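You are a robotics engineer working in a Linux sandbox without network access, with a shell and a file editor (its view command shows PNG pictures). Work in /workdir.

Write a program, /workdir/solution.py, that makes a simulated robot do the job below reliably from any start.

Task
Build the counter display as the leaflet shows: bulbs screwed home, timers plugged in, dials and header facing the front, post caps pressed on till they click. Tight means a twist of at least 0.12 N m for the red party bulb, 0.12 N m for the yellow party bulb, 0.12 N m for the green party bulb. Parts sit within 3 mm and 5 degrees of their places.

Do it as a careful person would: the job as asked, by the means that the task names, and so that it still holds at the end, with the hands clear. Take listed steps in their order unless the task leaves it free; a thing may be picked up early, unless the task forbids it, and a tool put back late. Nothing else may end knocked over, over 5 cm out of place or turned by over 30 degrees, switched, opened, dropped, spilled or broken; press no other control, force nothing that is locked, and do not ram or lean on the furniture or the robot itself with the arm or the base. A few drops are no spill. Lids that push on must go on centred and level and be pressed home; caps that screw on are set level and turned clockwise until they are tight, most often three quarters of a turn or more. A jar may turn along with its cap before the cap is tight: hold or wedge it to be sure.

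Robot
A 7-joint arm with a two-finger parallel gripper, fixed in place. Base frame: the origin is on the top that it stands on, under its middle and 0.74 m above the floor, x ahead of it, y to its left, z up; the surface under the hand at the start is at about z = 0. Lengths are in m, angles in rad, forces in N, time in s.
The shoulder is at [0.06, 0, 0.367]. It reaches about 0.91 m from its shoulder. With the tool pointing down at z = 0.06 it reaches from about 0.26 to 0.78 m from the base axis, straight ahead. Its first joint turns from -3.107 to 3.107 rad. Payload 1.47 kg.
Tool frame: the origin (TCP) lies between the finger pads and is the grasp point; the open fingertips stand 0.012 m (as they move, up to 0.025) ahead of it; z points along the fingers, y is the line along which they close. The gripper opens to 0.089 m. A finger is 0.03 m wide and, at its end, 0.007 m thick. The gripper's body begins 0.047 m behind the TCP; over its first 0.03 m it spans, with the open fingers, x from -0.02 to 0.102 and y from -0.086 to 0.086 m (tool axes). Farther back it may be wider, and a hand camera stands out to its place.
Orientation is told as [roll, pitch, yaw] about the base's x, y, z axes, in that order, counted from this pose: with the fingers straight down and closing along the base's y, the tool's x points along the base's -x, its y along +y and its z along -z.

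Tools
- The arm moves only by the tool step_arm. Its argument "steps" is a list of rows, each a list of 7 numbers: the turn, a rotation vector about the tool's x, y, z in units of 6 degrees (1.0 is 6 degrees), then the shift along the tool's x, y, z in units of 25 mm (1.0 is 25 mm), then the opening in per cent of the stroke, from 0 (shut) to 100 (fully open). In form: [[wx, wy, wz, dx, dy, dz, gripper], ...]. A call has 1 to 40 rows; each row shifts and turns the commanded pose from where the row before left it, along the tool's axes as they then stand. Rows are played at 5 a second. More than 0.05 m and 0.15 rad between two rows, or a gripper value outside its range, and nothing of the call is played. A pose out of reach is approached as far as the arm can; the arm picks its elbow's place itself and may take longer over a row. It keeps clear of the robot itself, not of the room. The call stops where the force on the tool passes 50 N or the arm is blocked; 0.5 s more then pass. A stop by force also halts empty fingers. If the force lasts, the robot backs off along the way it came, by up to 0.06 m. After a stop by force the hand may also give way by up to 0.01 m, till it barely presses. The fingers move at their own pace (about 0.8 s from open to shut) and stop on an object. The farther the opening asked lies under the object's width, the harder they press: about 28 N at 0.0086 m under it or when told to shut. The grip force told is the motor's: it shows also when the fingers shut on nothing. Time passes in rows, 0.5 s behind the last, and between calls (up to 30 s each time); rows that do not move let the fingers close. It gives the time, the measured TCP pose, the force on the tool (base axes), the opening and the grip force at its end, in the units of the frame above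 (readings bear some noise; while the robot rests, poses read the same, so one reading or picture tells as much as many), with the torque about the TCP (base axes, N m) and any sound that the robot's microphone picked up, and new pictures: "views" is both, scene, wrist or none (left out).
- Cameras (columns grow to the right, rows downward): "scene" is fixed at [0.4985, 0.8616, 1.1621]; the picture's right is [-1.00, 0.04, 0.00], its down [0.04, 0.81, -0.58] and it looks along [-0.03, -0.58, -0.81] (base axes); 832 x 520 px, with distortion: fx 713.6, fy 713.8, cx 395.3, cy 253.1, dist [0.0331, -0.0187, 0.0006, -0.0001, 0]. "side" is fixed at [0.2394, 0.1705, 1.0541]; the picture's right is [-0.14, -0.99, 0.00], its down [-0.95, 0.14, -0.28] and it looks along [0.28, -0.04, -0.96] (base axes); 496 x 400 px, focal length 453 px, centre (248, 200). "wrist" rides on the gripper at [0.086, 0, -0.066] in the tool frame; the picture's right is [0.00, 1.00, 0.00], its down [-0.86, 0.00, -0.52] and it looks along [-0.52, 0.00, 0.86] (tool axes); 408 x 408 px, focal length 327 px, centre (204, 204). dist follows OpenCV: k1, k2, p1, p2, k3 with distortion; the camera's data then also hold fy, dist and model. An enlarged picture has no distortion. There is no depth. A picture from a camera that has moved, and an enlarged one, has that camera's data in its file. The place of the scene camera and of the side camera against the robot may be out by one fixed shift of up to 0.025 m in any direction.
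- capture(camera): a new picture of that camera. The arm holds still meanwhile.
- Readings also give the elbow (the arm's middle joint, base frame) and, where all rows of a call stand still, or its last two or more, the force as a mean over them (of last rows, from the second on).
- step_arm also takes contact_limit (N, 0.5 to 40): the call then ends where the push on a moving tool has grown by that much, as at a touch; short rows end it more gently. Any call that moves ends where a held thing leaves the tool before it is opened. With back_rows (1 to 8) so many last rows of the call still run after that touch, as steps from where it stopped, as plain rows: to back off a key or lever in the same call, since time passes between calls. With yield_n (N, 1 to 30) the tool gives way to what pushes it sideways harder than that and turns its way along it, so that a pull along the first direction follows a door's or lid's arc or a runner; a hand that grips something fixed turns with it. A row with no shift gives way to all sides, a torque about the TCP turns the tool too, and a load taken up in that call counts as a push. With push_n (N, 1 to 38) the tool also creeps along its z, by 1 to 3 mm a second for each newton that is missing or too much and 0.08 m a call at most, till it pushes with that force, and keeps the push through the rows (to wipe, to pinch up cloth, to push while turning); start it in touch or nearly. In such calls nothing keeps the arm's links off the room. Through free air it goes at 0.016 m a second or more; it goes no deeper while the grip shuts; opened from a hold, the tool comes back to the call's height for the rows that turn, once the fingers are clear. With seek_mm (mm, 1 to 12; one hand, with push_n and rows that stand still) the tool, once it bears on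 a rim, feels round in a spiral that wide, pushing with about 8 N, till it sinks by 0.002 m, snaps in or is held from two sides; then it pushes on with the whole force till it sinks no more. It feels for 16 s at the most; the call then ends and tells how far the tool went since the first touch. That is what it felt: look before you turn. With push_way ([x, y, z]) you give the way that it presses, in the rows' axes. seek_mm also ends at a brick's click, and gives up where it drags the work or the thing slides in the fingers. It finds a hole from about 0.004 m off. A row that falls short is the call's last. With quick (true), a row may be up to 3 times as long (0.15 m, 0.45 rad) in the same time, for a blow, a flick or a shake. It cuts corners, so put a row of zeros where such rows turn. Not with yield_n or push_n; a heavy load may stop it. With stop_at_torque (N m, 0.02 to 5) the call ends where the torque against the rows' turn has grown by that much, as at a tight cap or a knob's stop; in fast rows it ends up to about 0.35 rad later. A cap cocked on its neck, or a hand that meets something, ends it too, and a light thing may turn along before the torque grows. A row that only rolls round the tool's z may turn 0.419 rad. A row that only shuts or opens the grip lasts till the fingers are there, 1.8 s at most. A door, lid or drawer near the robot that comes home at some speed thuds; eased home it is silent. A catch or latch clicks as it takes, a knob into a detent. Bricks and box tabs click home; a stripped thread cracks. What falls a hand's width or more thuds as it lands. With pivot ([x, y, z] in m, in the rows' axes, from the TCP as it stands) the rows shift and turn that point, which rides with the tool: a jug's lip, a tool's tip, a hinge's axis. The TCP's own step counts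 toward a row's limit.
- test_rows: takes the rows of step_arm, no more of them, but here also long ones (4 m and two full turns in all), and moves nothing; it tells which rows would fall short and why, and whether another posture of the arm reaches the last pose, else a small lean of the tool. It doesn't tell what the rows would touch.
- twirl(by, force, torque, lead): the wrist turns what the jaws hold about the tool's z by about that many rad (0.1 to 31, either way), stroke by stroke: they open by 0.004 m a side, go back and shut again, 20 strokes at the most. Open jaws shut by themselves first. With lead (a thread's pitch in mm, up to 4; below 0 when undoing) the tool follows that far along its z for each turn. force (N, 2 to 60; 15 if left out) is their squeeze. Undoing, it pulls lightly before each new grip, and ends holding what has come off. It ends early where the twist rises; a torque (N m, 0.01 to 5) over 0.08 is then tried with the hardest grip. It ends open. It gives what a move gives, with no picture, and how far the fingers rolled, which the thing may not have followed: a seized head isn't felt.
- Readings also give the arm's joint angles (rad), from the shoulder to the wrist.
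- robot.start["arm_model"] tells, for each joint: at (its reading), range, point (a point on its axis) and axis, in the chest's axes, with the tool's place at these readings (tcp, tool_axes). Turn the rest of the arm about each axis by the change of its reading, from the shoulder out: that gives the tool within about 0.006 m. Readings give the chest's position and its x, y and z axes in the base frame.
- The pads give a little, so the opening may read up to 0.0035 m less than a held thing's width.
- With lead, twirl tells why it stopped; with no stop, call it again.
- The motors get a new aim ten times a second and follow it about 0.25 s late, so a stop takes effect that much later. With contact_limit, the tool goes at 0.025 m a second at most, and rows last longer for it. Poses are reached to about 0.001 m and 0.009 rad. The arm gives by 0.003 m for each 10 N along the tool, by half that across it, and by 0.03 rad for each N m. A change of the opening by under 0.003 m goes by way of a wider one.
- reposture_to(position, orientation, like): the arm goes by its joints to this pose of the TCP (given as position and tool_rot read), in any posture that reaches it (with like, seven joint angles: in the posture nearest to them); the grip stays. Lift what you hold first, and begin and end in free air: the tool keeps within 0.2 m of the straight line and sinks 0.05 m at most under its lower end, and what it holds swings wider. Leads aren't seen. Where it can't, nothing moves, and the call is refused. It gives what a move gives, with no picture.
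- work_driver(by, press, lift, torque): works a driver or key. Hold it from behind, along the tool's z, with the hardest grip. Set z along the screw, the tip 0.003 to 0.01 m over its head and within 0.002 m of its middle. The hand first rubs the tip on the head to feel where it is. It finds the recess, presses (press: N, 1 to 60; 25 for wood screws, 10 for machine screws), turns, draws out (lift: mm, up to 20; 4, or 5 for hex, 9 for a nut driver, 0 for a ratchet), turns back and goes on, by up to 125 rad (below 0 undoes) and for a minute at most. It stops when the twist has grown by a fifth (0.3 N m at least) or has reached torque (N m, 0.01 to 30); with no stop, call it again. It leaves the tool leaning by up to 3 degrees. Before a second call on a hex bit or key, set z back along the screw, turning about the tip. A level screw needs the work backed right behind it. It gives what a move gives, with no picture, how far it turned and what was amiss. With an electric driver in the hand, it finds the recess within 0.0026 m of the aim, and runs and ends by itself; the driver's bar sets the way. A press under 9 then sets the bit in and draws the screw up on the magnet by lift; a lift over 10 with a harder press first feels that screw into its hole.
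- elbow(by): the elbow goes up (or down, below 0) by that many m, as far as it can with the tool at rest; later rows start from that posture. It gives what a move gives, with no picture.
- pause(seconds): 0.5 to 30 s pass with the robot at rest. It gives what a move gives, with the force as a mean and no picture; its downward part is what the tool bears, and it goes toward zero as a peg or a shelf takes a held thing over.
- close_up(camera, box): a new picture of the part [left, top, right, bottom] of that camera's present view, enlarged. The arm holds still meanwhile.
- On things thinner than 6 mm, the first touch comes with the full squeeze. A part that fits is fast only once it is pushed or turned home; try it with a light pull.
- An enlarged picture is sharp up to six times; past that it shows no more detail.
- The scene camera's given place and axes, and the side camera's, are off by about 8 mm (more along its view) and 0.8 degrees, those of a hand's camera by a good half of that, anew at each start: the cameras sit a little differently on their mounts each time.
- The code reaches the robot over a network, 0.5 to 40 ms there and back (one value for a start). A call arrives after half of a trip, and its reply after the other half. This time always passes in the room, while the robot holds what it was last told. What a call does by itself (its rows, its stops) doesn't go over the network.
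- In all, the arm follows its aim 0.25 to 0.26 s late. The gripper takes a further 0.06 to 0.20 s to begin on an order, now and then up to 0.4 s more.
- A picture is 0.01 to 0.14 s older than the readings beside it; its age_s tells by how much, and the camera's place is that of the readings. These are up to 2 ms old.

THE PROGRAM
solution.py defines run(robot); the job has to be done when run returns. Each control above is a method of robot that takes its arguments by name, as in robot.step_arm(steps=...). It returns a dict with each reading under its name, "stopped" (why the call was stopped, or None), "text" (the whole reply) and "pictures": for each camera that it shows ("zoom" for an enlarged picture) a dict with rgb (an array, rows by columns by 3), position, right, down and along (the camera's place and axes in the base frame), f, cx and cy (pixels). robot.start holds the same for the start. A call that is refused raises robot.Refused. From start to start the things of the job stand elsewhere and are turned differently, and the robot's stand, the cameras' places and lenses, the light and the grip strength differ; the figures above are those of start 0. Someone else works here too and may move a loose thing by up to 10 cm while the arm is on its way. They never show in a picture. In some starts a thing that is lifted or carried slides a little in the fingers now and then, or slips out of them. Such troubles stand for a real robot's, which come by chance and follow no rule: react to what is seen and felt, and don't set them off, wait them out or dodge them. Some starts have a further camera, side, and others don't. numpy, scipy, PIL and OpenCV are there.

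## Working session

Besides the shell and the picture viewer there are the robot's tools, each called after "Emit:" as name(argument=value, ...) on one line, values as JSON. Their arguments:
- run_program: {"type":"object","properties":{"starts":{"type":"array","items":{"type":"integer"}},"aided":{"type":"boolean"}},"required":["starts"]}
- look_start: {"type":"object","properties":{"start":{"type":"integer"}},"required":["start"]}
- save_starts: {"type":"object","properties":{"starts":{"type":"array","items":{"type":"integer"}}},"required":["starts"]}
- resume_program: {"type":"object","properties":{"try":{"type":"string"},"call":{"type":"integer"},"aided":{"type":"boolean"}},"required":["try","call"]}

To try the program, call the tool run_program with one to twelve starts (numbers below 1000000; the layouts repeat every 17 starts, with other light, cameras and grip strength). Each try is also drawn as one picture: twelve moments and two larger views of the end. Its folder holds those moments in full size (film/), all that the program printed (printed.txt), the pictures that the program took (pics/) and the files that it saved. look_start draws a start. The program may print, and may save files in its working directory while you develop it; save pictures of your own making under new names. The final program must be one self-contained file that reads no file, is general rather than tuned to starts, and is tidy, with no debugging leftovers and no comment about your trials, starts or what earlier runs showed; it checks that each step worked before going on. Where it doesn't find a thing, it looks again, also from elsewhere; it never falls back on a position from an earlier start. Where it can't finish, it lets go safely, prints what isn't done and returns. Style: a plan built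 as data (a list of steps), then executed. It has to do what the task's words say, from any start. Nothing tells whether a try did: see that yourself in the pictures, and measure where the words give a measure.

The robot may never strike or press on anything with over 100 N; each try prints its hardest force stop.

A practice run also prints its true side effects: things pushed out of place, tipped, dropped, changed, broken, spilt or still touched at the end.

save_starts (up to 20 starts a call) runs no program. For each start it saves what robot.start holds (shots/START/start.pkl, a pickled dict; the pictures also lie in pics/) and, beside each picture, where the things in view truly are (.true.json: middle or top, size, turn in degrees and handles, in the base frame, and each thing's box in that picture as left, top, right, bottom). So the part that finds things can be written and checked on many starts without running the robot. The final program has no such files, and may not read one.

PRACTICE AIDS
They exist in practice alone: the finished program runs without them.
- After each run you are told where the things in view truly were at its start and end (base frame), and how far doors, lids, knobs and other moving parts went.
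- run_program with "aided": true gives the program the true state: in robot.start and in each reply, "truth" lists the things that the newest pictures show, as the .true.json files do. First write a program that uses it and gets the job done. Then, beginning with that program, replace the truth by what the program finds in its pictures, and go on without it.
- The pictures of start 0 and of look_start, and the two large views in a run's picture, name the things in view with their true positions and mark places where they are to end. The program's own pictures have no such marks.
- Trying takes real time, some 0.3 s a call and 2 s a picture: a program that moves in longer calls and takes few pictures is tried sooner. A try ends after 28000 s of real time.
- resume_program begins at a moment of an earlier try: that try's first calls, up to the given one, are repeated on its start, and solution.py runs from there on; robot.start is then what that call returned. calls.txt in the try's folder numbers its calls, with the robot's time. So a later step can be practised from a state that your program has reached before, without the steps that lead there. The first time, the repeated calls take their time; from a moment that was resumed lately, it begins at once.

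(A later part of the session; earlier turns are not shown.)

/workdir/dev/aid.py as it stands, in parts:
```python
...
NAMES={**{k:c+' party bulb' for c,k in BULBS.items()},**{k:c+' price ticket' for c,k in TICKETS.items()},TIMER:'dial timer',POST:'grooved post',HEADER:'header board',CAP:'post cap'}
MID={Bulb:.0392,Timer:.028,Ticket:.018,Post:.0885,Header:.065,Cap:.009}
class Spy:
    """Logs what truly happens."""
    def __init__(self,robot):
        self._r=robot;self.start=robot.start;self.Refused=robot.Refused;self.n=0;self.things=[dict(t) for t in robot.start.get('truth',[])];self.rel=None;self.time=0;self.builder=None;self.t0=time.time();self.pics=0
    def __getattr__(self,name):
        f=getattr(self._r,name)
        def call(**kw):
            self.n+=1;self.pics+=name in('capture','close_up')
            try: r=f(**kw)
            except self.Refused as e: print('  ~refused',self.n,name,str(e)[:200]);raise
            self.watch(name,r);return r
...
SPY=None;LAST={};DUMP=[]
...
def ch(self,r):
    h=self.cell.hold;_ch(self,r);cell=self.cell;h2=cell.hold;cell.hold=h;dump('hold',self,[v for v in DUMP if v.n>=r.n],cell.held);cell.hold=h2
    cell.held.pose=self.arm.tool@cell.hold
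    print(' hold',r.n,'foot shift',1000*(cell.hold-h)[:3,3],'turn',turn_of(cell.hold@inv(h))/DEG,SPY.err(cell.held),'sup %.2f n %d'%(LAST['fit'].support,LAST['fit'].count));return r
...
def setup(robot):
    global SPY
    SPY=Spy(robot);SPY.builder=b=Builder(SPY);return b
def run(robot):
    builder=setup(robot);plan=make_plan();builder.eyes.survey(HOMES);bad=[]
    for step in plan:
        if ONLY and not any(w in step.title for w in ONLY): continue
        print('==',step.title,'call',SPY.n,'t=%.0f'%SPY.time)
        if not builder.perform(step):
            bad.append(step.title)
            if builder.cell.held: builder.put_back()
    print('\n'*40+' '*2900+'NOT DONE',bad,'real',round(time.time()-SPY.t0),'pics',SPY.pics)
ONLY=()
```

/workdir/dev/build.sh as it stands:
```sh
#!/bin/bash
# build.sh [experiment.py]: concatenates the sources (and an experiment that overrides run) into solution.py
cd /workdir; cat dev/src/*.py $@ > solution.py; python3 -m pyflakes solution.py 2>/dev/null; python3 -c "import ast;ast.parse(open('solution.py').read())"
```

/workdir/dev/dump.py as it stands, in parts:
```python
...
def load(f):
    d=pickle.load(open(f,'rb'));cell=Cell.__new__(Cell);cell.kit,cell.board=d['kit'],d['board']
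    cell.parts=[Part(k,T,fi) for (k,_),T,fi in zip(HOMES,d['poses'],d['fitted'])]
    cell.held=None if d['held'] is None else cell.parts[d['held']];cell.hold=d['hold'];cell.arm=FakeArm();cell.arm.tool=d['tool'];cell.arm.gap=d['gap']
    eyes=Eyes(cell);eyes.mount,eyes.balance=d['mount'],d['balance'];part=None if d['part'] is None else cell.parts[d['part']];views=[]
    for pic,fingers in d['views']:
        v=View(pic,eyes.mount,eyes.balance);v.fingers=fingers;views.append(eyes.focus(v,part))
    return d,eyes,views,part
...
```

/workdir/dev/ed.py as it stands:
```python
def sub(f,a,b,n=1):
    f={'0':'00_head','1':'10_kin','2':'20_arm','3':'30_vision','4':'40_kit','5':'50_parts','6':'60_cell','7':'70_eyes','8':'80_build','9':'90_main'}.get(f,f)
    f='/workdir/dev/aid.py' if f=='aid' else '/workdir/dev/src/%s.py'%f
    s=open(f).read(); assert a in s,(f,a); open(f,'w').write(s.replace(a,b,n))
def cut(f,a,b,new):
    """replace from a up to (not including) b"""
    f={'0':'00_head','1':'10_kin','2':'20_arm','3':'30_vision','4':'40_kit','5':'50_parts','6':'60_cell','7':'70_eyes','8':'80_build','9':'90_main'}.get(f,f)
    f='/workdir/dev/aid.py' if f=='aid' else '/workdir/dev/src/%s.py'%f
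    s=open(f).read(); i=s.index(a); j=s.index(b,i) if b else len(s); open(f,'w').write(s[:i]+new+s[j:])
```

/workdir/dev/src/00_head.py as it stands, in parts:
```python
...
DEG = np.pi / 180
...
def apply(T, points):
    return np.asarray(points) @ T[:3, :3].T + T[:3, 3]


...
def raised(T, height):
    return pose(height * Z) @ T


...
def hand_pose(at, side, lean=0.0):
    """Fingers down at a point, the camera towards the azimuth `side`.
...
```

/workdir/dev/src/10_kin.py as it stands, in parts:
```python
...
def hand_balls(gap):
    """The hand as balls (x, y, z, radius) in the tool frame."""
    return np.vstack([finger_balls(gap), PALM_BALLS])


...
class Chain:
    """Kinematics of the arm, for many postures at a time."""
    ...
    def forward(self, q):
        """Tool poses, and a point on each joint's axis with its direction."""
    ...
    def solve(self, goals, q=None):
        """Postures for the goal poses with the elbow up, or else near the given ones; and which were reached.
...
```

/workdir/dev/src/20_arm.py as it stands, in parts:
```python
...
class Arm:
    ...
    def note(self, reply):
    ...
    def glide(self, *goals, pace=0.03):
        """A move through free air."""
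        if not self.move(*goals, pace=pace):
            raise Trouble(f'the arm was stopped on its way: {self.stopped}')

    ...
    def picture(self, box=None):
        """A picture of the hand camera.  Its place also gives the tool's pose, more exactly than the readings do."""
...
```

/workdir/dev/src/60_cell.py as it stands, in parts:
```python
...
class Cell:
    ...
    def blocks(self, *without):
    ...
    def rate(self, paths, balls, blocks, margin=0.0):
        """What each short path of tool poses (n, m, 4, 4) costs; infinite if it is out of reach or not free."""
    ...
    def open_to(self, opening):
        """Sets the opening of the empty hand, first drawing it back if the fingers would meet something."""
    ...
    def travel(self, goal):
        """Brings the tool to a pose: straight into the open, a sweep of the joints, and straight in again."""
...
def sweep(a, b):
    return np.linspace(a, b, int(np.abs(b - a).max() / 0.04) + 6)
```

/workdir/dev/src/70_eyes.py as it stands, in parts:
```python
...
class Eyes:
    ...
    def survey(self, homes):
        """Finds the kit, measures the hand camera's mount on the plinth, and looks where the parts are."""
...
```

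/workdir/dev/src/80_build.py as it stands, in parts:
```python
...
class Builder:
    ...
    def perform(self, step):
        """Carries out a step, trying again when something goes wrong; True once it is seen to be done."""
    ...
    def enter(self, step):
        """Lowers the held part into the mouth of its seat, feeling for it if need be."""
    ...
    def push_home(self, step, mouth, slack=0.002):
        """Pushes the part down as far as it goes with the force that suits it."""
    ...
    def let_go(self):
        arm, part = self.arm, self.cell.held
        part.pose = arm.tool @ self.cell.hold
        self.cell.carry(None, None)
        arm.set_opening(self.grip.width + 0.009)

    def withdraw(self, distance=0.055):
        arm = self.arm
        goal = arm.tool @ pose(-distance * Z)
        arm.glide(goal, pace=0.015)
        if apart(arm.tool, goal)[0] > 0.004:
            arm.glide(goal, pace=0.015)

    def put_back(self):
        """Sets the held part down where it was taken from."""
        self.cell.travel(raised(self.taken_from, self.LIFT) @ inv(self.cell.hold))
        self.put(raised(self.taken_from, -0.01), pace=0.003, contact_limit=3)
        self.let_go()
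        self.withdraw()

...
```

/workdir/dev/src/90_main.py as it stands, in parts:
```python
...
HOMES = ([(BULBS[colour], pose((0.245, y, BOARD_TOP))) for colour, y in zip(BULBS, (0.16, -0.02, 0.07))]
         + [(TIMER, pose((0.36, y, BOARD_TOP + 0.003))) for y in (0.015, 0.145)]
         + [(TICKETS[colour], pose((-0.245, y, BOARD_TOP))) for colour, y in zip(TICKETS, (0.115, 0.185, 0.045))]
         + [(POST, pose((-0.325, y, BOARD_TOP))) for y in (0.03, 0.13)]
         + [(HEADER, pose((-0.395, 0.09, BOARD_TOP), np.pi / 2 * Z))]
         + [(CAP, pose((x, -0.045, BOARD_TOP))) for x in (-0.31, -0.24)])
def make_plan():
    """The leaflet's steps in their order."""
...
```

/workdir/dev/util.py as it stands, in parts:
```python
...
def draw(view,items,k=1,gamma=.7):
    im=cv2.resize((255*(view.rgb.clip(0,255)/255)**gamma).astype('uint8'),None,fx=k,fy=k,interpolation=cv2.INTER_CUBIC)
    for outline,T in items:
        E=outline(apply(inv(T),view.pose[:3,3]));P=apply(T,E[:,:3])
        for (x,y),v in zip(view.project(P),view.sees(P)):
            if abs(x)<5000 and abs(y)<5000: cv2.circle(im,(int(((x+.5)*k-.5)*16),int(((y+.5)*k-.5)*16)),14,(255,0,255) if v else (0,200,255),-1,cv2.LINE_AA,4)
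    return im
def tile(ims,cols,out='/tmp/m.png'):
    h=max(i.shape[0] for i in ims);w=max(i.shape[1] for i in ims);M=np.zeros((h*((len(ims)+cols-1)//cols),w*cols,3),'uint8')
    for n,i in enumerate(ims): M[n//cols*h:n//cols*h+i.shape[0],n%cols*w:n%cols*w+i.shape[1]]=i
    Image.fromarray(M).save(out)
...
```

View /tmp/m.png

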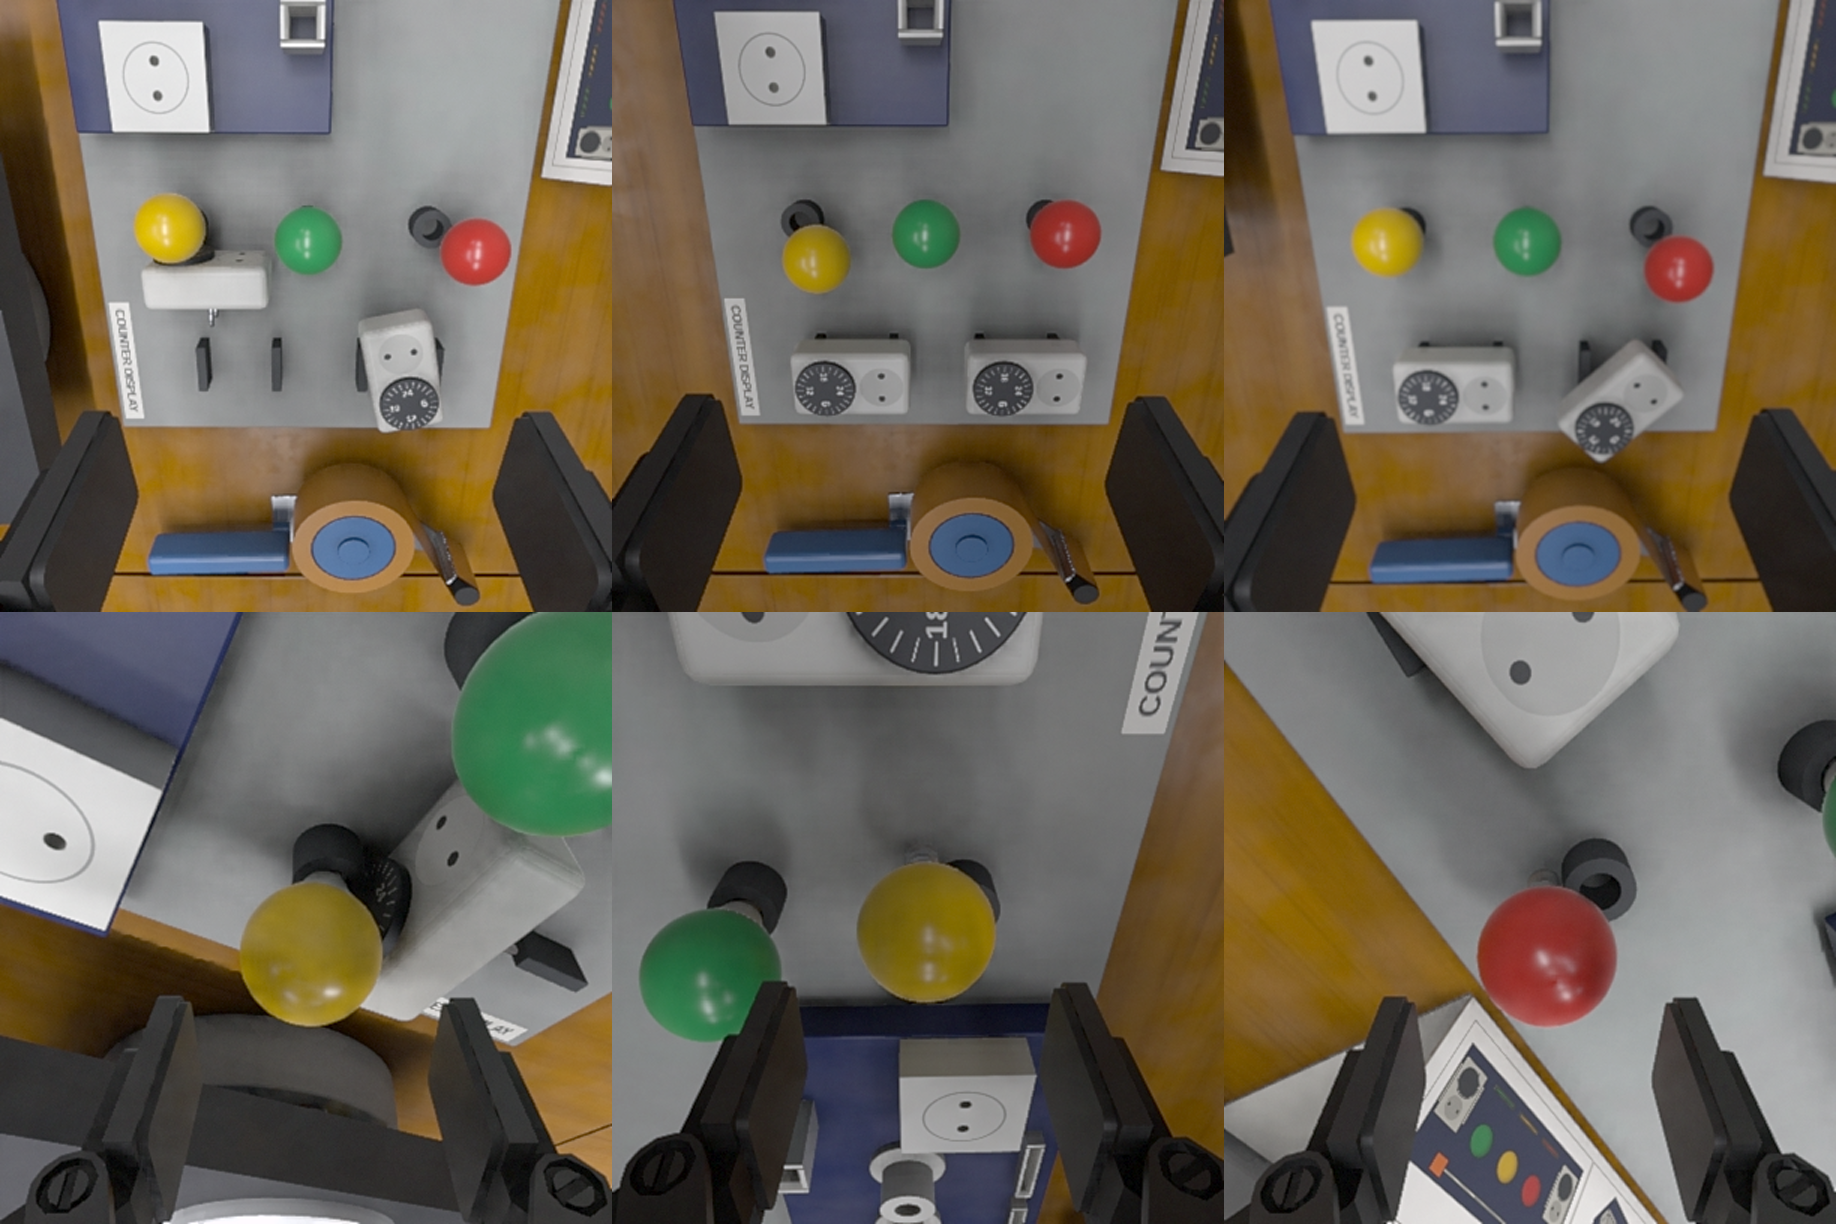

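```bash
cd /workdir && sed -n '93,112p' runs/017_start2/calls.txt | tr '\n' ';'; echo; sed -n '28,43p;58,75p' runs/017_start2/calls.txt | grep -B1 twirl | tr '\n' ';'; echo; grep -n -A14 'green bulb call' runs/017_start2/printed.txt | cut -c1-140; cd dev; python3 -c "
from dump import *
import os
for f in sorted(glob.glob('../runs/017_start2/d0[01]*hold*.pkl')):
    d=pickle.load(open(f,'rb'));print(f,d['tool'][:3,3],d['tool'][:3,0],d['tool'][:3,2])
"; ls ../runs/017_start2/film ../runs/017_start14 2>&1 | head -30
```

```text
93 350.7 s step_arm;94 351.8 s step_arm;95 352.7 s step_arm;96 353.7 s step_arm;97 354.6 s step_arm;98 355.9 s step_arm;99 357.2 s step_arm;100 361.4 s reposture_to;101 362.3 s step_arm;102 362.3 s capture;103 365.3 s step_arm;104 426.8 s twirl;105 454.9 s twirl;106 481.7 s twirl;107 510.9 s twirl;108 512.1 s step_arm;109 512.8 s step_arm;110 513.5 s test_rows;111 513.5 s test_rows;112 514.2 s step_arm;
38 92.4 s step_arm;39 155.1 s twirl;40 180.5 s twirl;--;68 225.1 s step_arm;69 289.0 s twirl;70 311.6 s twirl;
32:== screw in the green bulb call 75 t=321
33- choose 77 lean 15 roll 0
34- spot 80 green party bulb True err [ 0.  -0.3  0.1] yaw - tilt 0.8/0 sup 1.00 n 59 cpu 0.2
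35- choose 82 lean 15 roll 0
36- spot 84 green party bulb True err [ 0.1 -0.4  0.3] yaw - tilt 0.8/0 sup 0.98 n 58 cpu 0.2
37- hold 90 foot shift [-0.7 -0.4  0.8] turn [ 0.2 -2.  -0. ] err [0.4 0.  0.3] yaw - tilt 2.1/1 sup 0.61 n 79
38-  touch 93 foot [72.6  4.7 58.8] goal [72.   5.  56.5] F [-0.6 -1.2  0.7]
39- sunk 96 5.6 of 11.5
40-  ~moved 97 step_arm t=355 green party bulb [73.  5. 99.] -> [72.  6. 91.] yaw -60.0 -61.0 tilt 0 tcp [ 73.   5. 117.]
41-  ~stopped 105 twirl the arm has no room for the strokes
42-  ~stopped 106 twirl the arm has no room for the strokes
43-  ~stopped 107 twirl the arm has no room for the strokes
44-screw in the green bulb: it does not get tight
45- choose 111 lean 15 roll 0
46-screw in the green bulb: there is no free way
../runs/017_start2/d0028_hold0.pkl [0.26 0.19 0.15] [-0. -1. -0.] [-0.  0. -1.]
../runs/017_start2/d0058_hold1.pkl [0.26 0.12 0.15] [ 0.96 -0.   -0.26] [-0.26 -0.   -0.96]
../runs/017_start2/d0090_hold2.pkl [0.26 0.05 0.15] [ 0.97 -0.   -0.26] [-0.26  0.   -0.97]
../runs/017_start14:
d0005_spot0.pkl
d0005_spot1.pkl
d0005_spot2.pkl
d0005_spot3.pkl
d0005_spot4.pkl
d0013_spot10.pkl
d0013_spot11.pkl
d0013_spot12.pkl
d0013_spot5.pkl
d0013_spot6.pkl
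d0013_spot7.pkl
d0013_spot8.pkl
d0013_spot9.pkl
d0018_spot0.pkl
d0021_spot0.pkl
d0023_spot0.pkl
d0025_spot0.pkl
d0027_spot0.pkl
d0030_spot0.pkl
d0034_spot0.pkl
d0036_spot0.pkl
d0038_spot0.pkl
d0041_spot0.pkl
d0046_spot0.pkl
d0049_spot0.pkl
d0051_spot0.pkl
d0053_spot0.pkl
d0055_spot0.pkl
d0058_spot0.pkl
```

Emit:
save_starts(starts=[20,31,37,21,30])

```text
shots/20: start.pkl, pics/000_scene.true.json, pics/000_wrist.true.json, pics/000_side.true.json
shots/31: start.pkl, pics/000_scene.true.json, pics/000_wrist.true.json, pics/000_side.true.json
shots/37: start.pkl, pics/000_scene.true.json, pics/000_wrist.true.json, pics/000_side.true.json
shots/21: start.pkl, pics/000_scene.true.json, pics/000_wrist.true.json, pics/000_side.true.json
shots/30: start.pkl, pics/000_scene.true.json, pics/000_wrist.true.json, pics/000_side.true.json
```

```bash
cd /workdir && ls runs/017_start14 | wc -l; ls runs/017_start14 | grep -v pkl; ls -l --time-style=full-iso runs/017_start14 | sed -n '2p;$p' | cut -c30-; python3 dev/brief.py 17:14 2>/dev/null | head -20 ; python3 - <<'EOF'
import pickle,glob,json
for s in (3,20,37,4,21,13,30,14,31):
    T={}
    for f in glob.glob(f'shots/{s}/pics/*.true.json'):
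        j=json.load(open(f));j=j if isinstance(j,list) else j.get('things',j)
        for t in j:
            if 'bulb' in t['name'] or 'timer' in t['name'] or 'plinth' in t['name']: T[(t['name'][:6],tuple(t['centre']))]=(t['yaw'],t['tilt'])
    print(s,' '.join('%s%s%s'%(k[0][:3],k[1][:2],v) for k,v in sorted(T.items())))
EOF
```

```text
118
pics
printed.txt
solution.py
948 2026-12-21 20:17:24.802363176 +0000 d0005_spot0.pkl
693 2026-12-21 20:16:14.041614194 +0000 solution.py
##### /workdir/runs/017_start14
 spot 5 yellow party bulb True err [ 0.4 -1.7 -5.5] yaw - tilt 0.0/0 sup 1.00 n 48 cpu 0.1
 spot 5 green party bulb True err [ 1. -0.1 -6.2] yaw - tilt 0.0/0 sup 1.00 n 48 cpu 0.4
 spot 13 red price ticket True err [-5.1 2.9 0. ] yaw 1 tilt 4.7/0 sup 0.94 n 45 cpu 0.2
== screw in the red bulb call 13 t=44
 ~heard 17 reposture_to thud
 ~moved 17 reposture_to t=63 red party bulb [262. 176. 48.] -> [121. 204. 26.] yaw 42.0 -152.0 tilt 73 tcp [253. 192. 123.]
 spot 18 red party bulb False err [145.3 -26.1 18.2] yaw - tilt 0.0/73 sup 0.00 n 0 cpu 0.3
 ~moved 19 step_arm t=66 red party bulb [117. 204. 26.] -> [ 81. 213. 25.] yaw -126.0 -92.0 tilt 72 tcp [254. 192. 123.]
 spot 21 red party bulb False err [181.3 -35. 19.2] yaw - tilt 0.0/72 sup 0.02 n 1 cpu 0.2
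 spot 23 red party bulb False err [181.3 -35. 19.2] yaw - tilt 0.0/72 sup 0.00 n 0 cpu 0.2
 spot 25 red party bulb False err [181.3 -35. 19.2] yaw - tilt 0.0/72 sup 0.06 n 4 cpu 0.3
 spot 27 red party bulb False err [181.3 -35. 19.2] yaw - tilt 0.0/72 sup 0.00 n 0 cpu 0.2
 spot 30 red party bulb False err [181.3 -35. 19.2] yaw - tilt 0.0/72 sup 0.09 n 3 cpu 0.2
 ~refused 31 reposture_to it found no way there; nothing moved
 spot 34 red party bulb False err [181.3 -35. 19.2] yaw - tilt 0.0/72 sup 0.00 n 0 cpu 0.1
 spot 36 red party bulb False err [181.3 -35. 19.2] yaw - tilt 0.0/72 sup 0.00 n 0 cpu 0.2
 spot 38 red party bulb False err [181.3 -35. 19.2] yaw - tilt 0.0/72 sup 0.00 n 0 cpu 0.3
 spot 41 red party bulb True err [ 11.8 -13.1 24. ] yaw - tilt 8.5/72 sup 0.59 n 27 cpu 0.3
 spot 46 red party bulb False err [ 11.8 -13.1 24. ] yaw - tilt 8.5/72 sup 0.10 n 5 cpu 0.2
3 dia(0.254, 0.032)(126.0, 90) dia(0.398, -0.031)(12.0, 0) dis(0.256, 0.32)(-90.0, 0) gre(0.326, 0.075)(-90.0, 0) red(0.436, 0.068)(159.0, 0) yel(0.236, 0.08)(-89.0, 11)
20 dia(0.254, 0.032)(126.0, 90) dia(0.398, -0.031)(12.0, 0) dis(0.256, 0.32)(-90.0, 0) gre(0.326, 0.075)(-90.0, 0) red(0.436, 0.068)(159.0, 0) yel(0.236, 0.08)(-89.0, 11)
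37 dia(0.254, 0.032)(126.0, 90) dia(0.398, -0.031)(12.0, 0) dis(0.256, 0.32)(-90.0, 0) gre(0.326, 0.075)(-90.0, 0) red(0.436, 0.068)(159.0, 0) yel(0.236, 0.08)(-89.0, 11)
4 dia(0.271, -0.24)(-90.0, 0) dia(0.39, -0.213)(171.0, 23) dis(0.256, 0.12)(-90.0, 0) gre(0.326, -0.125)(-90.0, 0) red(0.416, -0.125)(-90.0, 0) yel(0.236, -0.125)(-90.0, 0)
21 dia(0.271, -0.24)(-90.0, 0) dia(0.39, -0.213)(171.0, 23) dis(0.256, 0.12)(-90.0, 0) gre(0.326, -0.125)(-90.0, 0) red(0.416, -0.125)(-90.0, 0) yel(0.236, -0.125)(-90.0, 0)
13 dia(0.283, 0.0)(179.0, 24) dia(0.409, -0.017)(24.0, 23) dis(0.256, 0.32)(-90.0, 0) gre(0.322, 0.095)(-124.0, 0) red(0.436, 0.082)(-90.0, 0) yel(0.236, 0.075)(-90.0, 0)
30 dia(0.283, 0.0)(179.0, 24) dia(0.409, -0.017)(24.0, 23) gre(0.322, 0.095)(-124.0, 0) red(0.436, 0.082)(-90.0, 0) yel(0.236, 0.075)(-90.0, 0)
14 dia(0.271, -0.34)(-90.0, 0) dia(0.401, -0.34)(-90.0, 0) gre(0.312, -0.244)(47.0, 0) red(0.432, -0.241)(42.0, 0) yel(0.236, -0.225)(-90.0, 0)
31 dia(0.271, -0.34)(-90.0, 0) dia(0.401, -0.34)(-90.0, 0) dis(0.256, 0.02)(-90.0, 0) gre(0.312, -0.244)(47.0, 0) red(0.432, -0.241)(42.0, 0) yel(0.236, -0.225)(-90.0, 0)
```

```bash
cd /workdir && sed -n '16,24p' runs/017_start14/printed.txt | cut -c1-170; grep -c . runs/017_start14/printed.txt; grep '~' runs/017_start14/printed.txt | cut -c1-150 | head -12; tail -3 runs/017_start14/printed.txt | cut -c1-150; cd dev; python3 -c "
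from dump import *
ims=[]
for f in ['14/d0013_spot5','14/d0005_spot0','14/d0018_spot0','14/d0041_spot0']:
    d,eyes,views,part=load('../runs/017_start%s.pkl'%f);ims.append(draw(views[0],[],1.2));print(f,d['tool'][:3,3],d['tool'][:3,0],d['tool'][:3,2],d['gap'])
tile(ims,4)"
```

```text
== screw in the red bulb call 13 t=44
 choose 15 lean 15 roll 0
  ~heard 17 reposture_to thud
  ~moved 17 reposture_to t=63 red party bulb [262. 176.  48.] -> [121. 204.  26.] yaw 42.0 -152.0 tilt 73 tcp [253. 192. 123.]
 spot 18 red party bulb False err [145.3 -26.1  18.2] yaw - tilt 0.0/73 sup 0.00 n 0 cpu 0.3
  ~moved 19 step_arm t=66 red party bulb [117. 204.  26.] -> [ 81. 213.  25.] yaw -126.0 -92.0 tilt 72 tcp [254. 192. 123.]
 spot 21 red party bulb False err [181.3 -35.   19.2] yaw - tilt 0.0/72 sup 0.02 n 1 cpu 0.2
 spot 23 red party bulb False err [181.3 -35.   19.2] yaw - tilt 0.0/72 sup 0.00 n 0 cpu 0.2
 spot 25 red party bulb False err [181.3 -35.   19.2] yaw - tilt 0.0/72 sup 0.06 n 4 cpu 0.3
228
  ~heard 17 reposture_to thud
  ~moved 17 reposture_to t=63 red party bulb [262. 176.  48.] -> [121. 204.  26.] yaw 42.0 -152.0 tilt 73 tcp [253. 192. 123.]
  ~moved 19 step_arm t=66 red party bulb [117. 204.  26.] -> [ 81. 213.  25.] yaw -126.0 -92.0 tilt 72 tcp [254. 192. 123.]
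  ~refused 31 reposture_to it found no way there; nothing moved
  ~refused 75 reposture_to it found no way there; nothing moved
  ~refused 76 reposture_to it found no way there; nothing moved
  ~refused 117 reposture_to it found no way there; nothing moved
  ~refused 118 reposture_to it found no way there; nothing moved
  ~refused 159 reposture_to it found no way there; nothing moved
  ~refused 160 reposture_to it found no way there; nothing moved
  ~refused 201 reposture_to it found no way there; nothing moved
  ~refused 202 reposture_to it found no way there; nothing moved
 choose 1831 None
slot in the yellow ticket: it is nowhere to be seen
 choose 1999 None
14/d0013_spot5 [0.33 0.26 0.34] [-0.   -0.99  0.17] [ 0.   -0.17 -0.99] 0.089
14/d0005_spot0 [0.33 0.26 0.34] [-0.   -0.99  0.17] [ 0.   -0.17 -0.99] 0.089
14/d0018_spot0 [ 0.45 -0.23  0.12] [-0.84 -0.48  0.26] [-0.22 -0.13 -0.97] 0.06
14/d0041_spot0 [ 0.33 -0.3   0.28] [ 0.49 -0.86  0.17] [ 0.09 -0.15 -0.98] 0.0885
```

View /tmp/m.png

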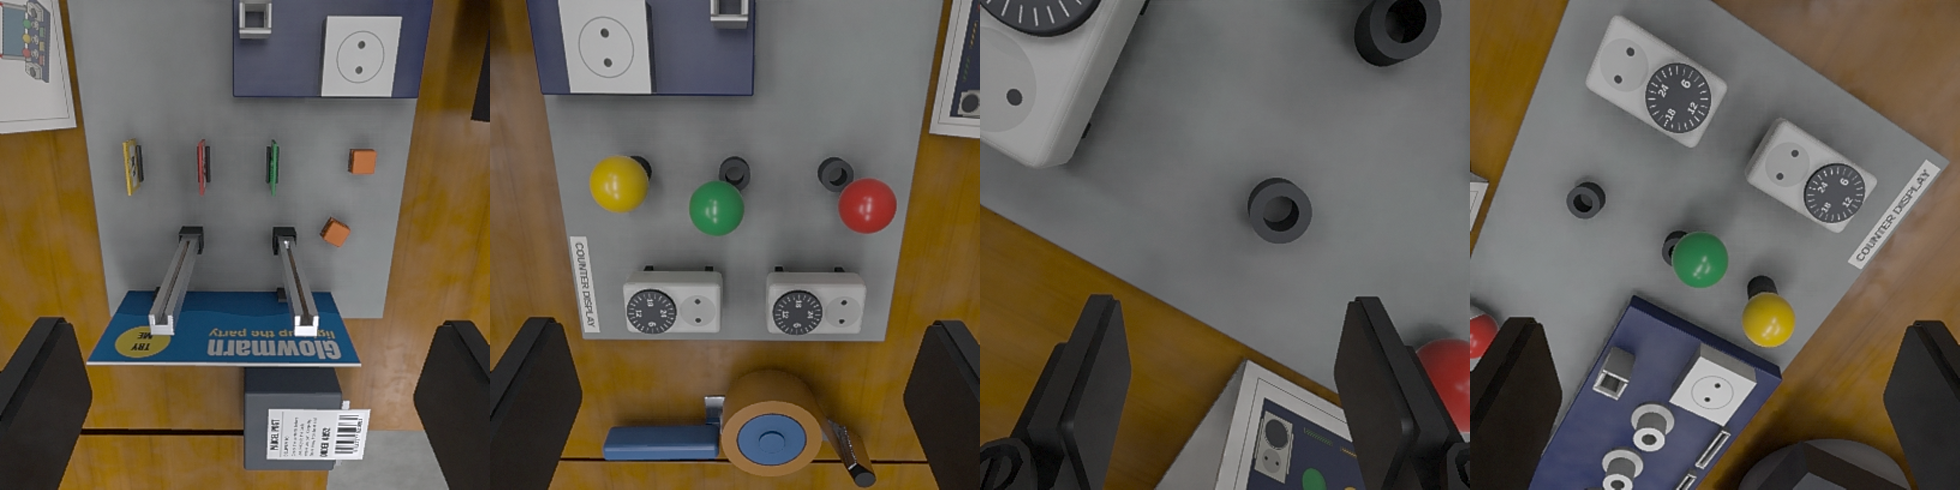

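```bash
cd /workdir && for s in 3 14 7 2; do ls -ltr --time-style=+%T runs/017_start$s/*.pkl | sed -n '1p;$p' | awk '{printf "%s %s  ", $6, $7}'; echo; done; nproc; for r in runs/017_start[237] runs/016_start9 runs/015_start9; do python3 - $r <<'EOF'
import sys
L=[l.split() for l in open(sys.argv[1]+'/calls.txt')]
d=[(round(float(b[1])-float(a[1]),1),b[0]) for a,b in zip(L,L[1:]) if b[3]=='reposture_to' and a[3] in('test_rows','step_arm')]
print(sys.argv[1],len(d),sorted(d)[-8:])
EOF
done; grep -n -i "reposture" runs/00*/printed.txt runs/01[0-4]*/printed.txt | cut -c1-260 | head -12
```

```text
20:17:19 runs/017_start3/d0005_spot0.pkl  21:39:26 runs/017_start3/d1013_spot4.pkl  
20:17:24 runs/017_start14/d0005_spot0.pkl  20:32:36 runs/017_start14/d0310_hold1.pkl  
20:17:30 runs/017_start7/d0005_spot0.pkl  20:38:58 runs/017_start7/d0468_spot12.pkl  
20:17:22 runs/017_start2/d0005_spot0.pkl  20:22:45 runs/017_start2/d0090_hold2.pkl  
2
runs/017_start2 14 [(4.2, '100'), (4.2, '88'), (4.3, '42'), (4.4, '72'), (4.4, '79'), (4.5, '47'), (4.9, '17'), (5.0, '26')]
runs/017_start3 88 [(5.1, '127'), (5.4, '941'), (5.4, '980'), (5.5, '393'), (5.8, '898'), (6.2, '593'), (6.4, '653'), (8.0, '324')]
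runs/017_start7 55 [(5.3, '387'), (5.5, '106'), (5.6, '111'), (5.9, '356'), (6.1, '173'), (7.0, '149'), (7.1, '375'), (8.1, '186')]
runs/016_start9 35 [(6.1, '159'), (6.1, '17'), (6.5, '238'), (6.6, '226'), (6.9, '193'), (7.0, '214'), (7.1, '75'), (7.7, '148')]
runs/015_start9 49 [(4.7, '178'), (5.0, '106'), (5.1, '97'), (5.2, '202'), (5.6, '299'), (5.9, '273'), (7.3, '285'), (10.3, '232')]
runs/010_start0/printed.txt:7:  ~refused 33 reposture_to it found no way there; nothing moved
runs/010_start0/printed.txt:34:  ~slide 187 reposture_to post cap [-180.  -189.6  243.1] tilt 0
runs/010_start0/printed.txt:35:  ~moved 187 reposture_to t=365 post cap [-239.  -44.   68.] -> [-119.   65.  311.] yaw -135.0 135.0 tilt 0 tcp [-120.   66.  331.]
runs/010_start0/printed.txt:36:  ~slide 188 reposture_to post cap [ -0.3   0.5 -59.3] tilt 0
runs/010_start0/printed.txt:37:  ~moved 188 reposture_to t=366 post cap [-119.   65.  311.] -> [-120.   66.  252.] yaw 135.0 135.0 tilt 0 tcp [-120.   67.  271.]
runs/010_start3/printed.txt:17:  ~refused 95 reposture_to it found no way there; nothing moved
runs/010_start3/printed.txt:27:  ~slide 139 reposture_to header board [ 4.2 -0.7  2.1] tilt 3
runs/010_start3/printed.txt:35:  ~slide 155 reposture_to post cap [ 120.6 -112.2  244.6] tilt 0
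runs/010_start3/printed.txt:36:  ~moved 155 reposture_to t=280 post cap [-240.  -45.   68.] -> [-119.   66.  312.] yaw -90.0 -90.0 tilt 1 tcp [-120.   66.  331.]
runs/010_start3/printed.txt:37:  ~slide 156 reposture_to post cap [  0.6   0.5 -60.2] tilt 0
runs/010_start3/printed.txt:38:  ~moved 156 reposture_to t=281 post cap [-119.   66.  312.] -> [-119.   66.  252.] yaw -90.0 -90.0 tilt 1 tcp [-119.   66.  271.]
runs/010_start7/printed.txt:11:  ~refused 61 reposture_to it found no way there; nothing moved
```

```bash
cd /workdir && bash dev/build.sh && cd dev && python3 - <<'EOF'
from dump import *
st=pickle.load(open('../shots/14/start.pkl','rb'));ch=Chain(st)
a=pickle.load(open('../runs/017_start14/d0013_spot5.pkl','rb'))['tool'];b=pickle.load(open('../runs/017_start14/d0018_spot0.pkl','rb'))['tool']
q,ok=ch.solve(np.array([a,b]));print(q,ok)
P=ch.forward(sweep(q[0],q[1]))[0][:,:3,3];print(P[::8],P[-6:])
EOF
ls ../runs/017_start14/pics | head -30 | tr '\n' ' '; cat ../runs/017_start14/pics/008_wrist.json | head -c 900; grep -rn "reposture" ../dev/*.py ../*.py 2>/dev/null | grep -v solution | cut -c1-120 | head
```

```text
[[ 0.84 -0.23  0.01  2.21 -0.12  1.29  2.46]
 [-0.41  0.39 -0.05  2.17 -0.29  0.75  2.39]] [ True  True]
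[[ 0.33  0.26  0.34]
 [ 0.42  0.19  0.3 ]
 [ 0.48  0.08  0.25]
 [ 0.5  -0.05  0.2 ]
 [ 0.48 -0.17  0.15]] [[ 0.48 -0.16  0.16]
 [ 0.48 -0.17  0.15]
 [ 0.47 -0.19  0.14]
 [ 0.46 -0.2   0.14]
 [ 0.46 -0.22  0.13]
 [ 0.45 -0.23  0.12]]
000_scene.json 000_scene.png 000_side.json 000_side.png 000_wrist.json 000_wrist.png 001_scene.json 001_scene.png 004_wrist.json 004_wrist.png 007_wrist.json 007_wrist.png 010_wrist.json 010_wrist.png 013_wrist.json 013_wrist.png 016_wrist.json 016_wrist.png 019_wrist.json 019_wrist.png 026_wrist.json 026_wrist.png 030_wrist.json 030_wrist.png 033_wrist.json 033_wrist.png 036_wrist.json 036_wrist.png 039_wrist.json 039_wrist.png ../dev/e1.py:7:    q,ok=a.chain.postures(G[None]); a.reposture(q[0,0]); a.picture()
../dev/e5.py:8:        T=hand_pose(B+0.36*e+0.3*Z,az+side*DEG);q,ok=arm.chain.postures(T[None]);arm.reposture(q[0,0]);ou
../dev/e5.py:19:        T=hand_pose((0.42,0,0.3),side*DEG);q,ok=arm.chain.postures(T[None]);arm.reposture(q[0,0])
../dev/kin0.py:35:    try: r=a.take(a.r.reposture_to(position=p.tolist(),orientation=rpy_of(R).tolist(),like=q.tolist())cat: ../runs/017_start14/pics/008_wrist.json: No such file or directory
```

```bash
cd /workdir/dev && python3 - <<'EOF'
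from ed import *
sub('aid',"            self.n+=1;self.pics","            if self.n>MAXCALLS or time.time()-self.t0>MAXREAL: raise Runaway()\n            self.n+=1;self.pics")
sub('aid',"class Spy:","MAXCALLS,MAXREAL=650,2000\nclass Runaway(Exception): pass\ndef ticket_no(tag):\n    import os\n    for i in range(99):\n        try: os.mkdir('/tmp/var_%s_%d'%(tag,i));return i\n        except FileExistsError: pass\nclass Spy:")
cut('aid',"def run(robot):","ONLY=()","""def run(robot):
    builder=setup(robot);plan=make_plan();bad=[]
    try:
        builder.eyes.survey(HOMES)
        for step in plan:
            if ONLY and not any(w in step.title for w in ONLY): continue
            print('==',step.title,'call',SPY.n,'t=%.0f'%SPY.time)
            if not builder.perform(step):
                bad.append(step.title)
                if builder.cell.held: builder.put_back()
    except Exception as e: traceback.print_exc(file=__import__('sys').stdout,limit=-3);bad.append(repr(e))
    print(' '*2900+'NOT DONE',bad,'real',round(time.time()-SPY.t0),'cpu',round(time.process_time()),'pics',SPY.pics)
""")
EOF
cat > e20.py <<'EOF'
def screw_in(self, step):
    arm, kind = self.arm, step.kind
    V=ticket_no('e20'+step.title[13:16])%3;print('VARIANT',V)
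    mouth = self.enter(step)
    self.push_home(step, mouth)
    self.let_go();self.withdraw();self.cell.open_to(0.056)
    centre=apply(raised(mouth,-kind.depth), kind.anchor)
    tools = np.array([hand_pose(centre + 0.003 * Z, side) for side in np.arange(12) * 30 * DEG])
    paths = np.stack([raised(tools, self.HOVER), tools], axis=1)
    c=self.cell.rate(paths, hand_balls(0.056), self.cell.blocks(step.part));print(c)
    tool = tools[c.argmin()]
    self.cell.travel(raised(tool, self.HOVER));arm.picture();arm.glide(tool, pace=0.01)
    def tell(r): print('  t',r['time'],np.round(r['joint angles'],2).tolist(),r['position'],r['tool_rot'],r['ft_torque'],r['force'],r['finger_gap'],r['stopped'],[t['centre'] for t in r.get('truth',[]) if NAMES[kind]==t['name']],r['text'][:160].replace('\n','|') if V<2 else '')
    print('q',np.round(arm.q,2).tolist())
    if V==1: r=arm.robot.elbow(by=-0.05);tell(r)
    if V<2:
        for _ in range(3):
            r=arm.robot.twirl(by=25, force=15, torque=0.3, lead=3);tell(r)
            if 'rose to the torque' in str(r['stopped']): break
    else:
        for sgn in (1,-1): print(arm.robot.test_rows(steps=[[0,0,sgn*4,0,0,0,60]]*10)['text'][:600])
        def roll(a,g,**k):
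            n=int(np.ceil(abs(a)/0.41));r=arm.robot.step_arm(steps=[[0,0,a/n/(6*DEG),0,0,0,g]]*n,**k);arm.note(r);return r
        for i in range(9):
            tell(roll(-1.9-arm.q[6],62))
            arm.robot.step_arm(steps=[[0,0,0,0,0,0,44]])
            arm.robot.step_arm(steps=[[0,0,0,0,0,0.001/.025,44]])
            r=roll(3.8,44,stop_at_torque=0.2);tell(r)
            arm.robot.step_arm(steps=[[0,0,0,0,0,0,62]])
            if r['stopped']: break
    arm.robot.step_arm(steps=[[0,0,0,0,0,-1,66]]*3)
    raise Runaway()
Builder.screw_in=screw_in
_run=run
def run(robot):
    global ONLY
    f=[t for t in robot.start['truth'] if 'timer' in t['name']]
    ONLY=('yellow bulb',) if min(t['centre'][1] for t in f)<-0.3 else ('green bulb',)
    _run(robot)
EOF
cd ..; rm -rf /tmp/var_*; bash dev/build.sh dev/aid.py dev/e20.py; python3 -c "import solution"
```

```text
(no output)
```

Emit:
run_program(starts=[2,2,2,14,14,14], aided=true)

```text
start 2: the program ran to its end; ended at 223 s after 43 calls; force stops 0; side effects: none; picture: runs/019_start2/film.png
truly, at the start (base frame, m): grooved post middle [0.286, 0.445, 0.098], turned -90.0 degrees; grooved post middle [0.386, 0.445, 0.098], turned -90.0 degrees; header board middle [0.346, 0.515, 0.074], turned 0.0 degrees; red price ticket middle [0.371, 0.365, 0.027], turned -90.0 degrees; yellow price ticket middle [0.441, 0.365, 0.027], turned -90.0 degrees; green price ticket middle [0.301, 0.365, 0.027], turned -90.0 degrees; post cap middle [0.211, 0.43, 0.018], turned -90.0 degrees; post cap middle [0.206, 0.375, 0.018], turned 6.0 degrees; red party bulb middle [0.425, -0.144, 0.048], turned -33.0 degrees; yellow party bulb middle [0.236, -0.125, 0.048], turned -90.0 degrees; green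 party bulb middle [0.326, -0.125, 0.048], turned -90.0 degrees; dial timer middle [0.271, -0.24, 0.04], turned -90.0 degrees; dial timer middle [0.395, -0.255, 0.04], turned -45.0 degrees; display leaflet middle [0.596, 0.12, 0.133], turned -90.0 degrees; display kit board middle [0.326, 0.12, 0.019], turned -90.0 degrees; display plinth middle [0.256, 0.12, 0.04], turned -90.0 degrees
truly, at the end (base frame, m): grooved post middle [0.286, 0.445, 0.098], turned -90.0 degrees; grooved post middle [0.386, 0.445, 0.098], turned -90.0 degrees; header board middle [0.346, 0.515, 0.074], turned 0.0 degrees; red price ticket middle [0.371, 0.365, 0.027], turned -90.0 degrees; yellow price ticket middle [0.441, 0.365, 0.027], turned -90.0 degrees; green price ticket middle [0.301, 0.365, 0.027], turned -90.0 degrees; post cap middle [0.211, 0.43, 0.018], turned -90.0 degrees; post cap middle [0.206, 0.375, 0.018], turned 6.0 degrees; red party bulb middle [0.425, -0.144, 0.048], turned -33.0 degrees; yellow party bulb middle [0.236, -0.125, 0.048], turned -90.0 degrees; green party bulb middle [0.287, 0.048, 0.083], turned -69.0 degrees; dial timer middle [0.271, -0.24, 0.04], turned -90.0 degrees; dial timer middle [0.395, -0.255, 0.04], turned -45.0 degrees; display plinth middle [0.275, 0.119, 0.04], turned -84.0 degrees; display kit board middle [0.326, 0.12, 0.019], turned -90.0 degrees; display leaflet middle [0.596, 0.12, 0.133], turned -90.0 degrees
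                                                                                                                                                                                                                                                                                                                                                                                                                                                                                                                                                                                                                                                                                                                                                                                                                                                                                                                                                                                                                                                                                                                                                                                                                                                                                                                                                                                                                                                                                                                                                                                                                                                                                                                                                                                                                                                                                                                                                                                                                                                                                                                                                                                                                                                                                                                                                                                                                                                                                                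                                                     NOT DONE ['Runaway()'] real 207 cpu 56 pics 12

start 14: the program ran to its end; ended at 280 s after 78 calls; force stops 0; side effects: none; picture: runs/019_start14/film.png
truly, at the start (base frame, m): grooved post middle [0.286, 0.345, 0.098], turned -90.0 degrees; grooved post middle [0.386, 0.345, 0.098], turned -90.0 degrees; header board middle [0.346, 0.415, 0.074], turned 0.0 degrees; red price ticket middle [0.371, 0.265, 0.027], turned -90.0 degrees; yellow price ticket middle [0.441, 0.265, 0.027], turned -90.0 degrees; green price ticket middle [0.301, 0.265, 0.027], turned -90.0 degrees; post cap middle [0.231, 0.336, 0.018], turned -117.0 degrees; post cap middle [0.211, 0.26, 0.018], turned -90.0 degrees; red party bulb middle [0.432, -0.241, 0.048], turned 42.0 degrees; yellow party bulb middle [0.236, -0.225, 0.048], turned -90.0 degrees; green party bulb middle [0.312, -0.244, 0.048], turned 47.0 degrees; dial timer middle [0.271, -0.34, 0.04], turned -90.0 degrees; dial timer middle [0.401, -0.34, 0.04], turned -90.0 degrees; display leaflet middle [0.596, 0.02, 0.133], turned -90.0 degrees; shipping label middle [0.243, 0.565, 0.075], turned -90.0 degrees; label feeder middle [0.269, 0.565, 0.038], turned -90.0 degrees
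truly, at the end (base frame, m): grooved post middle [0.286, 0.345, 0.098], turned -90.0 degrees; grooved post middle [0.386, 0.345, 0.098], turned -90.0 degrees; header board middle [0.346, 0.415, 0.074], turned 0.0 degrees; red price ticket middle [0.371, 0.265, 0.027], turned -90.0 degrees; yellow price ticket middle [0.441, 0.265, 0.027], turned -90.0 degrees; green price ticket middle [0.301, 0.265, 0.027], turned -90.0 degrees; post cap middle [0.231, 0.336, 0.018], turned -117.0 degrees; post cap middle [0.211, 0.26, 0.018], turned -90.0 degrees; red party bulb middle [0.432, -0.241, 0.048], turned 42.0 degrees; yellow party bulb middle [0.261, 0.02, 0.087], turned 127.0 degrees; green party bulb middle [0.312, -0.244, 0.048], turned 47.0 degrees; dial timer middle [0.271, -0.34, 0.04], turned -90.0 degrees; dial timer middle [0.401, -0.34, 0.04], turned -90.0 degrees; display plinth middle [0.256, 0.02, 0.04], turned -90.0 degrees; display kit board middle [0.326, 0.02, 0.019], turned -90.0 degrees; display leaflet middle [0.596, 0.02, 0.133], turned -90.0 degrees
                                                                                                                                                                                                                                                                                                                                                                                                                                                                                                                                                                                                                                                                                                                                                                                                                                                                                                                                                                                                                                                                                                                                                                                                                                                                                                                                                             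                                                                                                                                                                                                                                                                                                                                                                                                                                                                                                                                                                                                                                                                                                                                                                                                                                                                                                                                                                                                                                                                                                                                                                                        NOT DONE ['Runaway()'] real 260 cpu 80 pics 23
```

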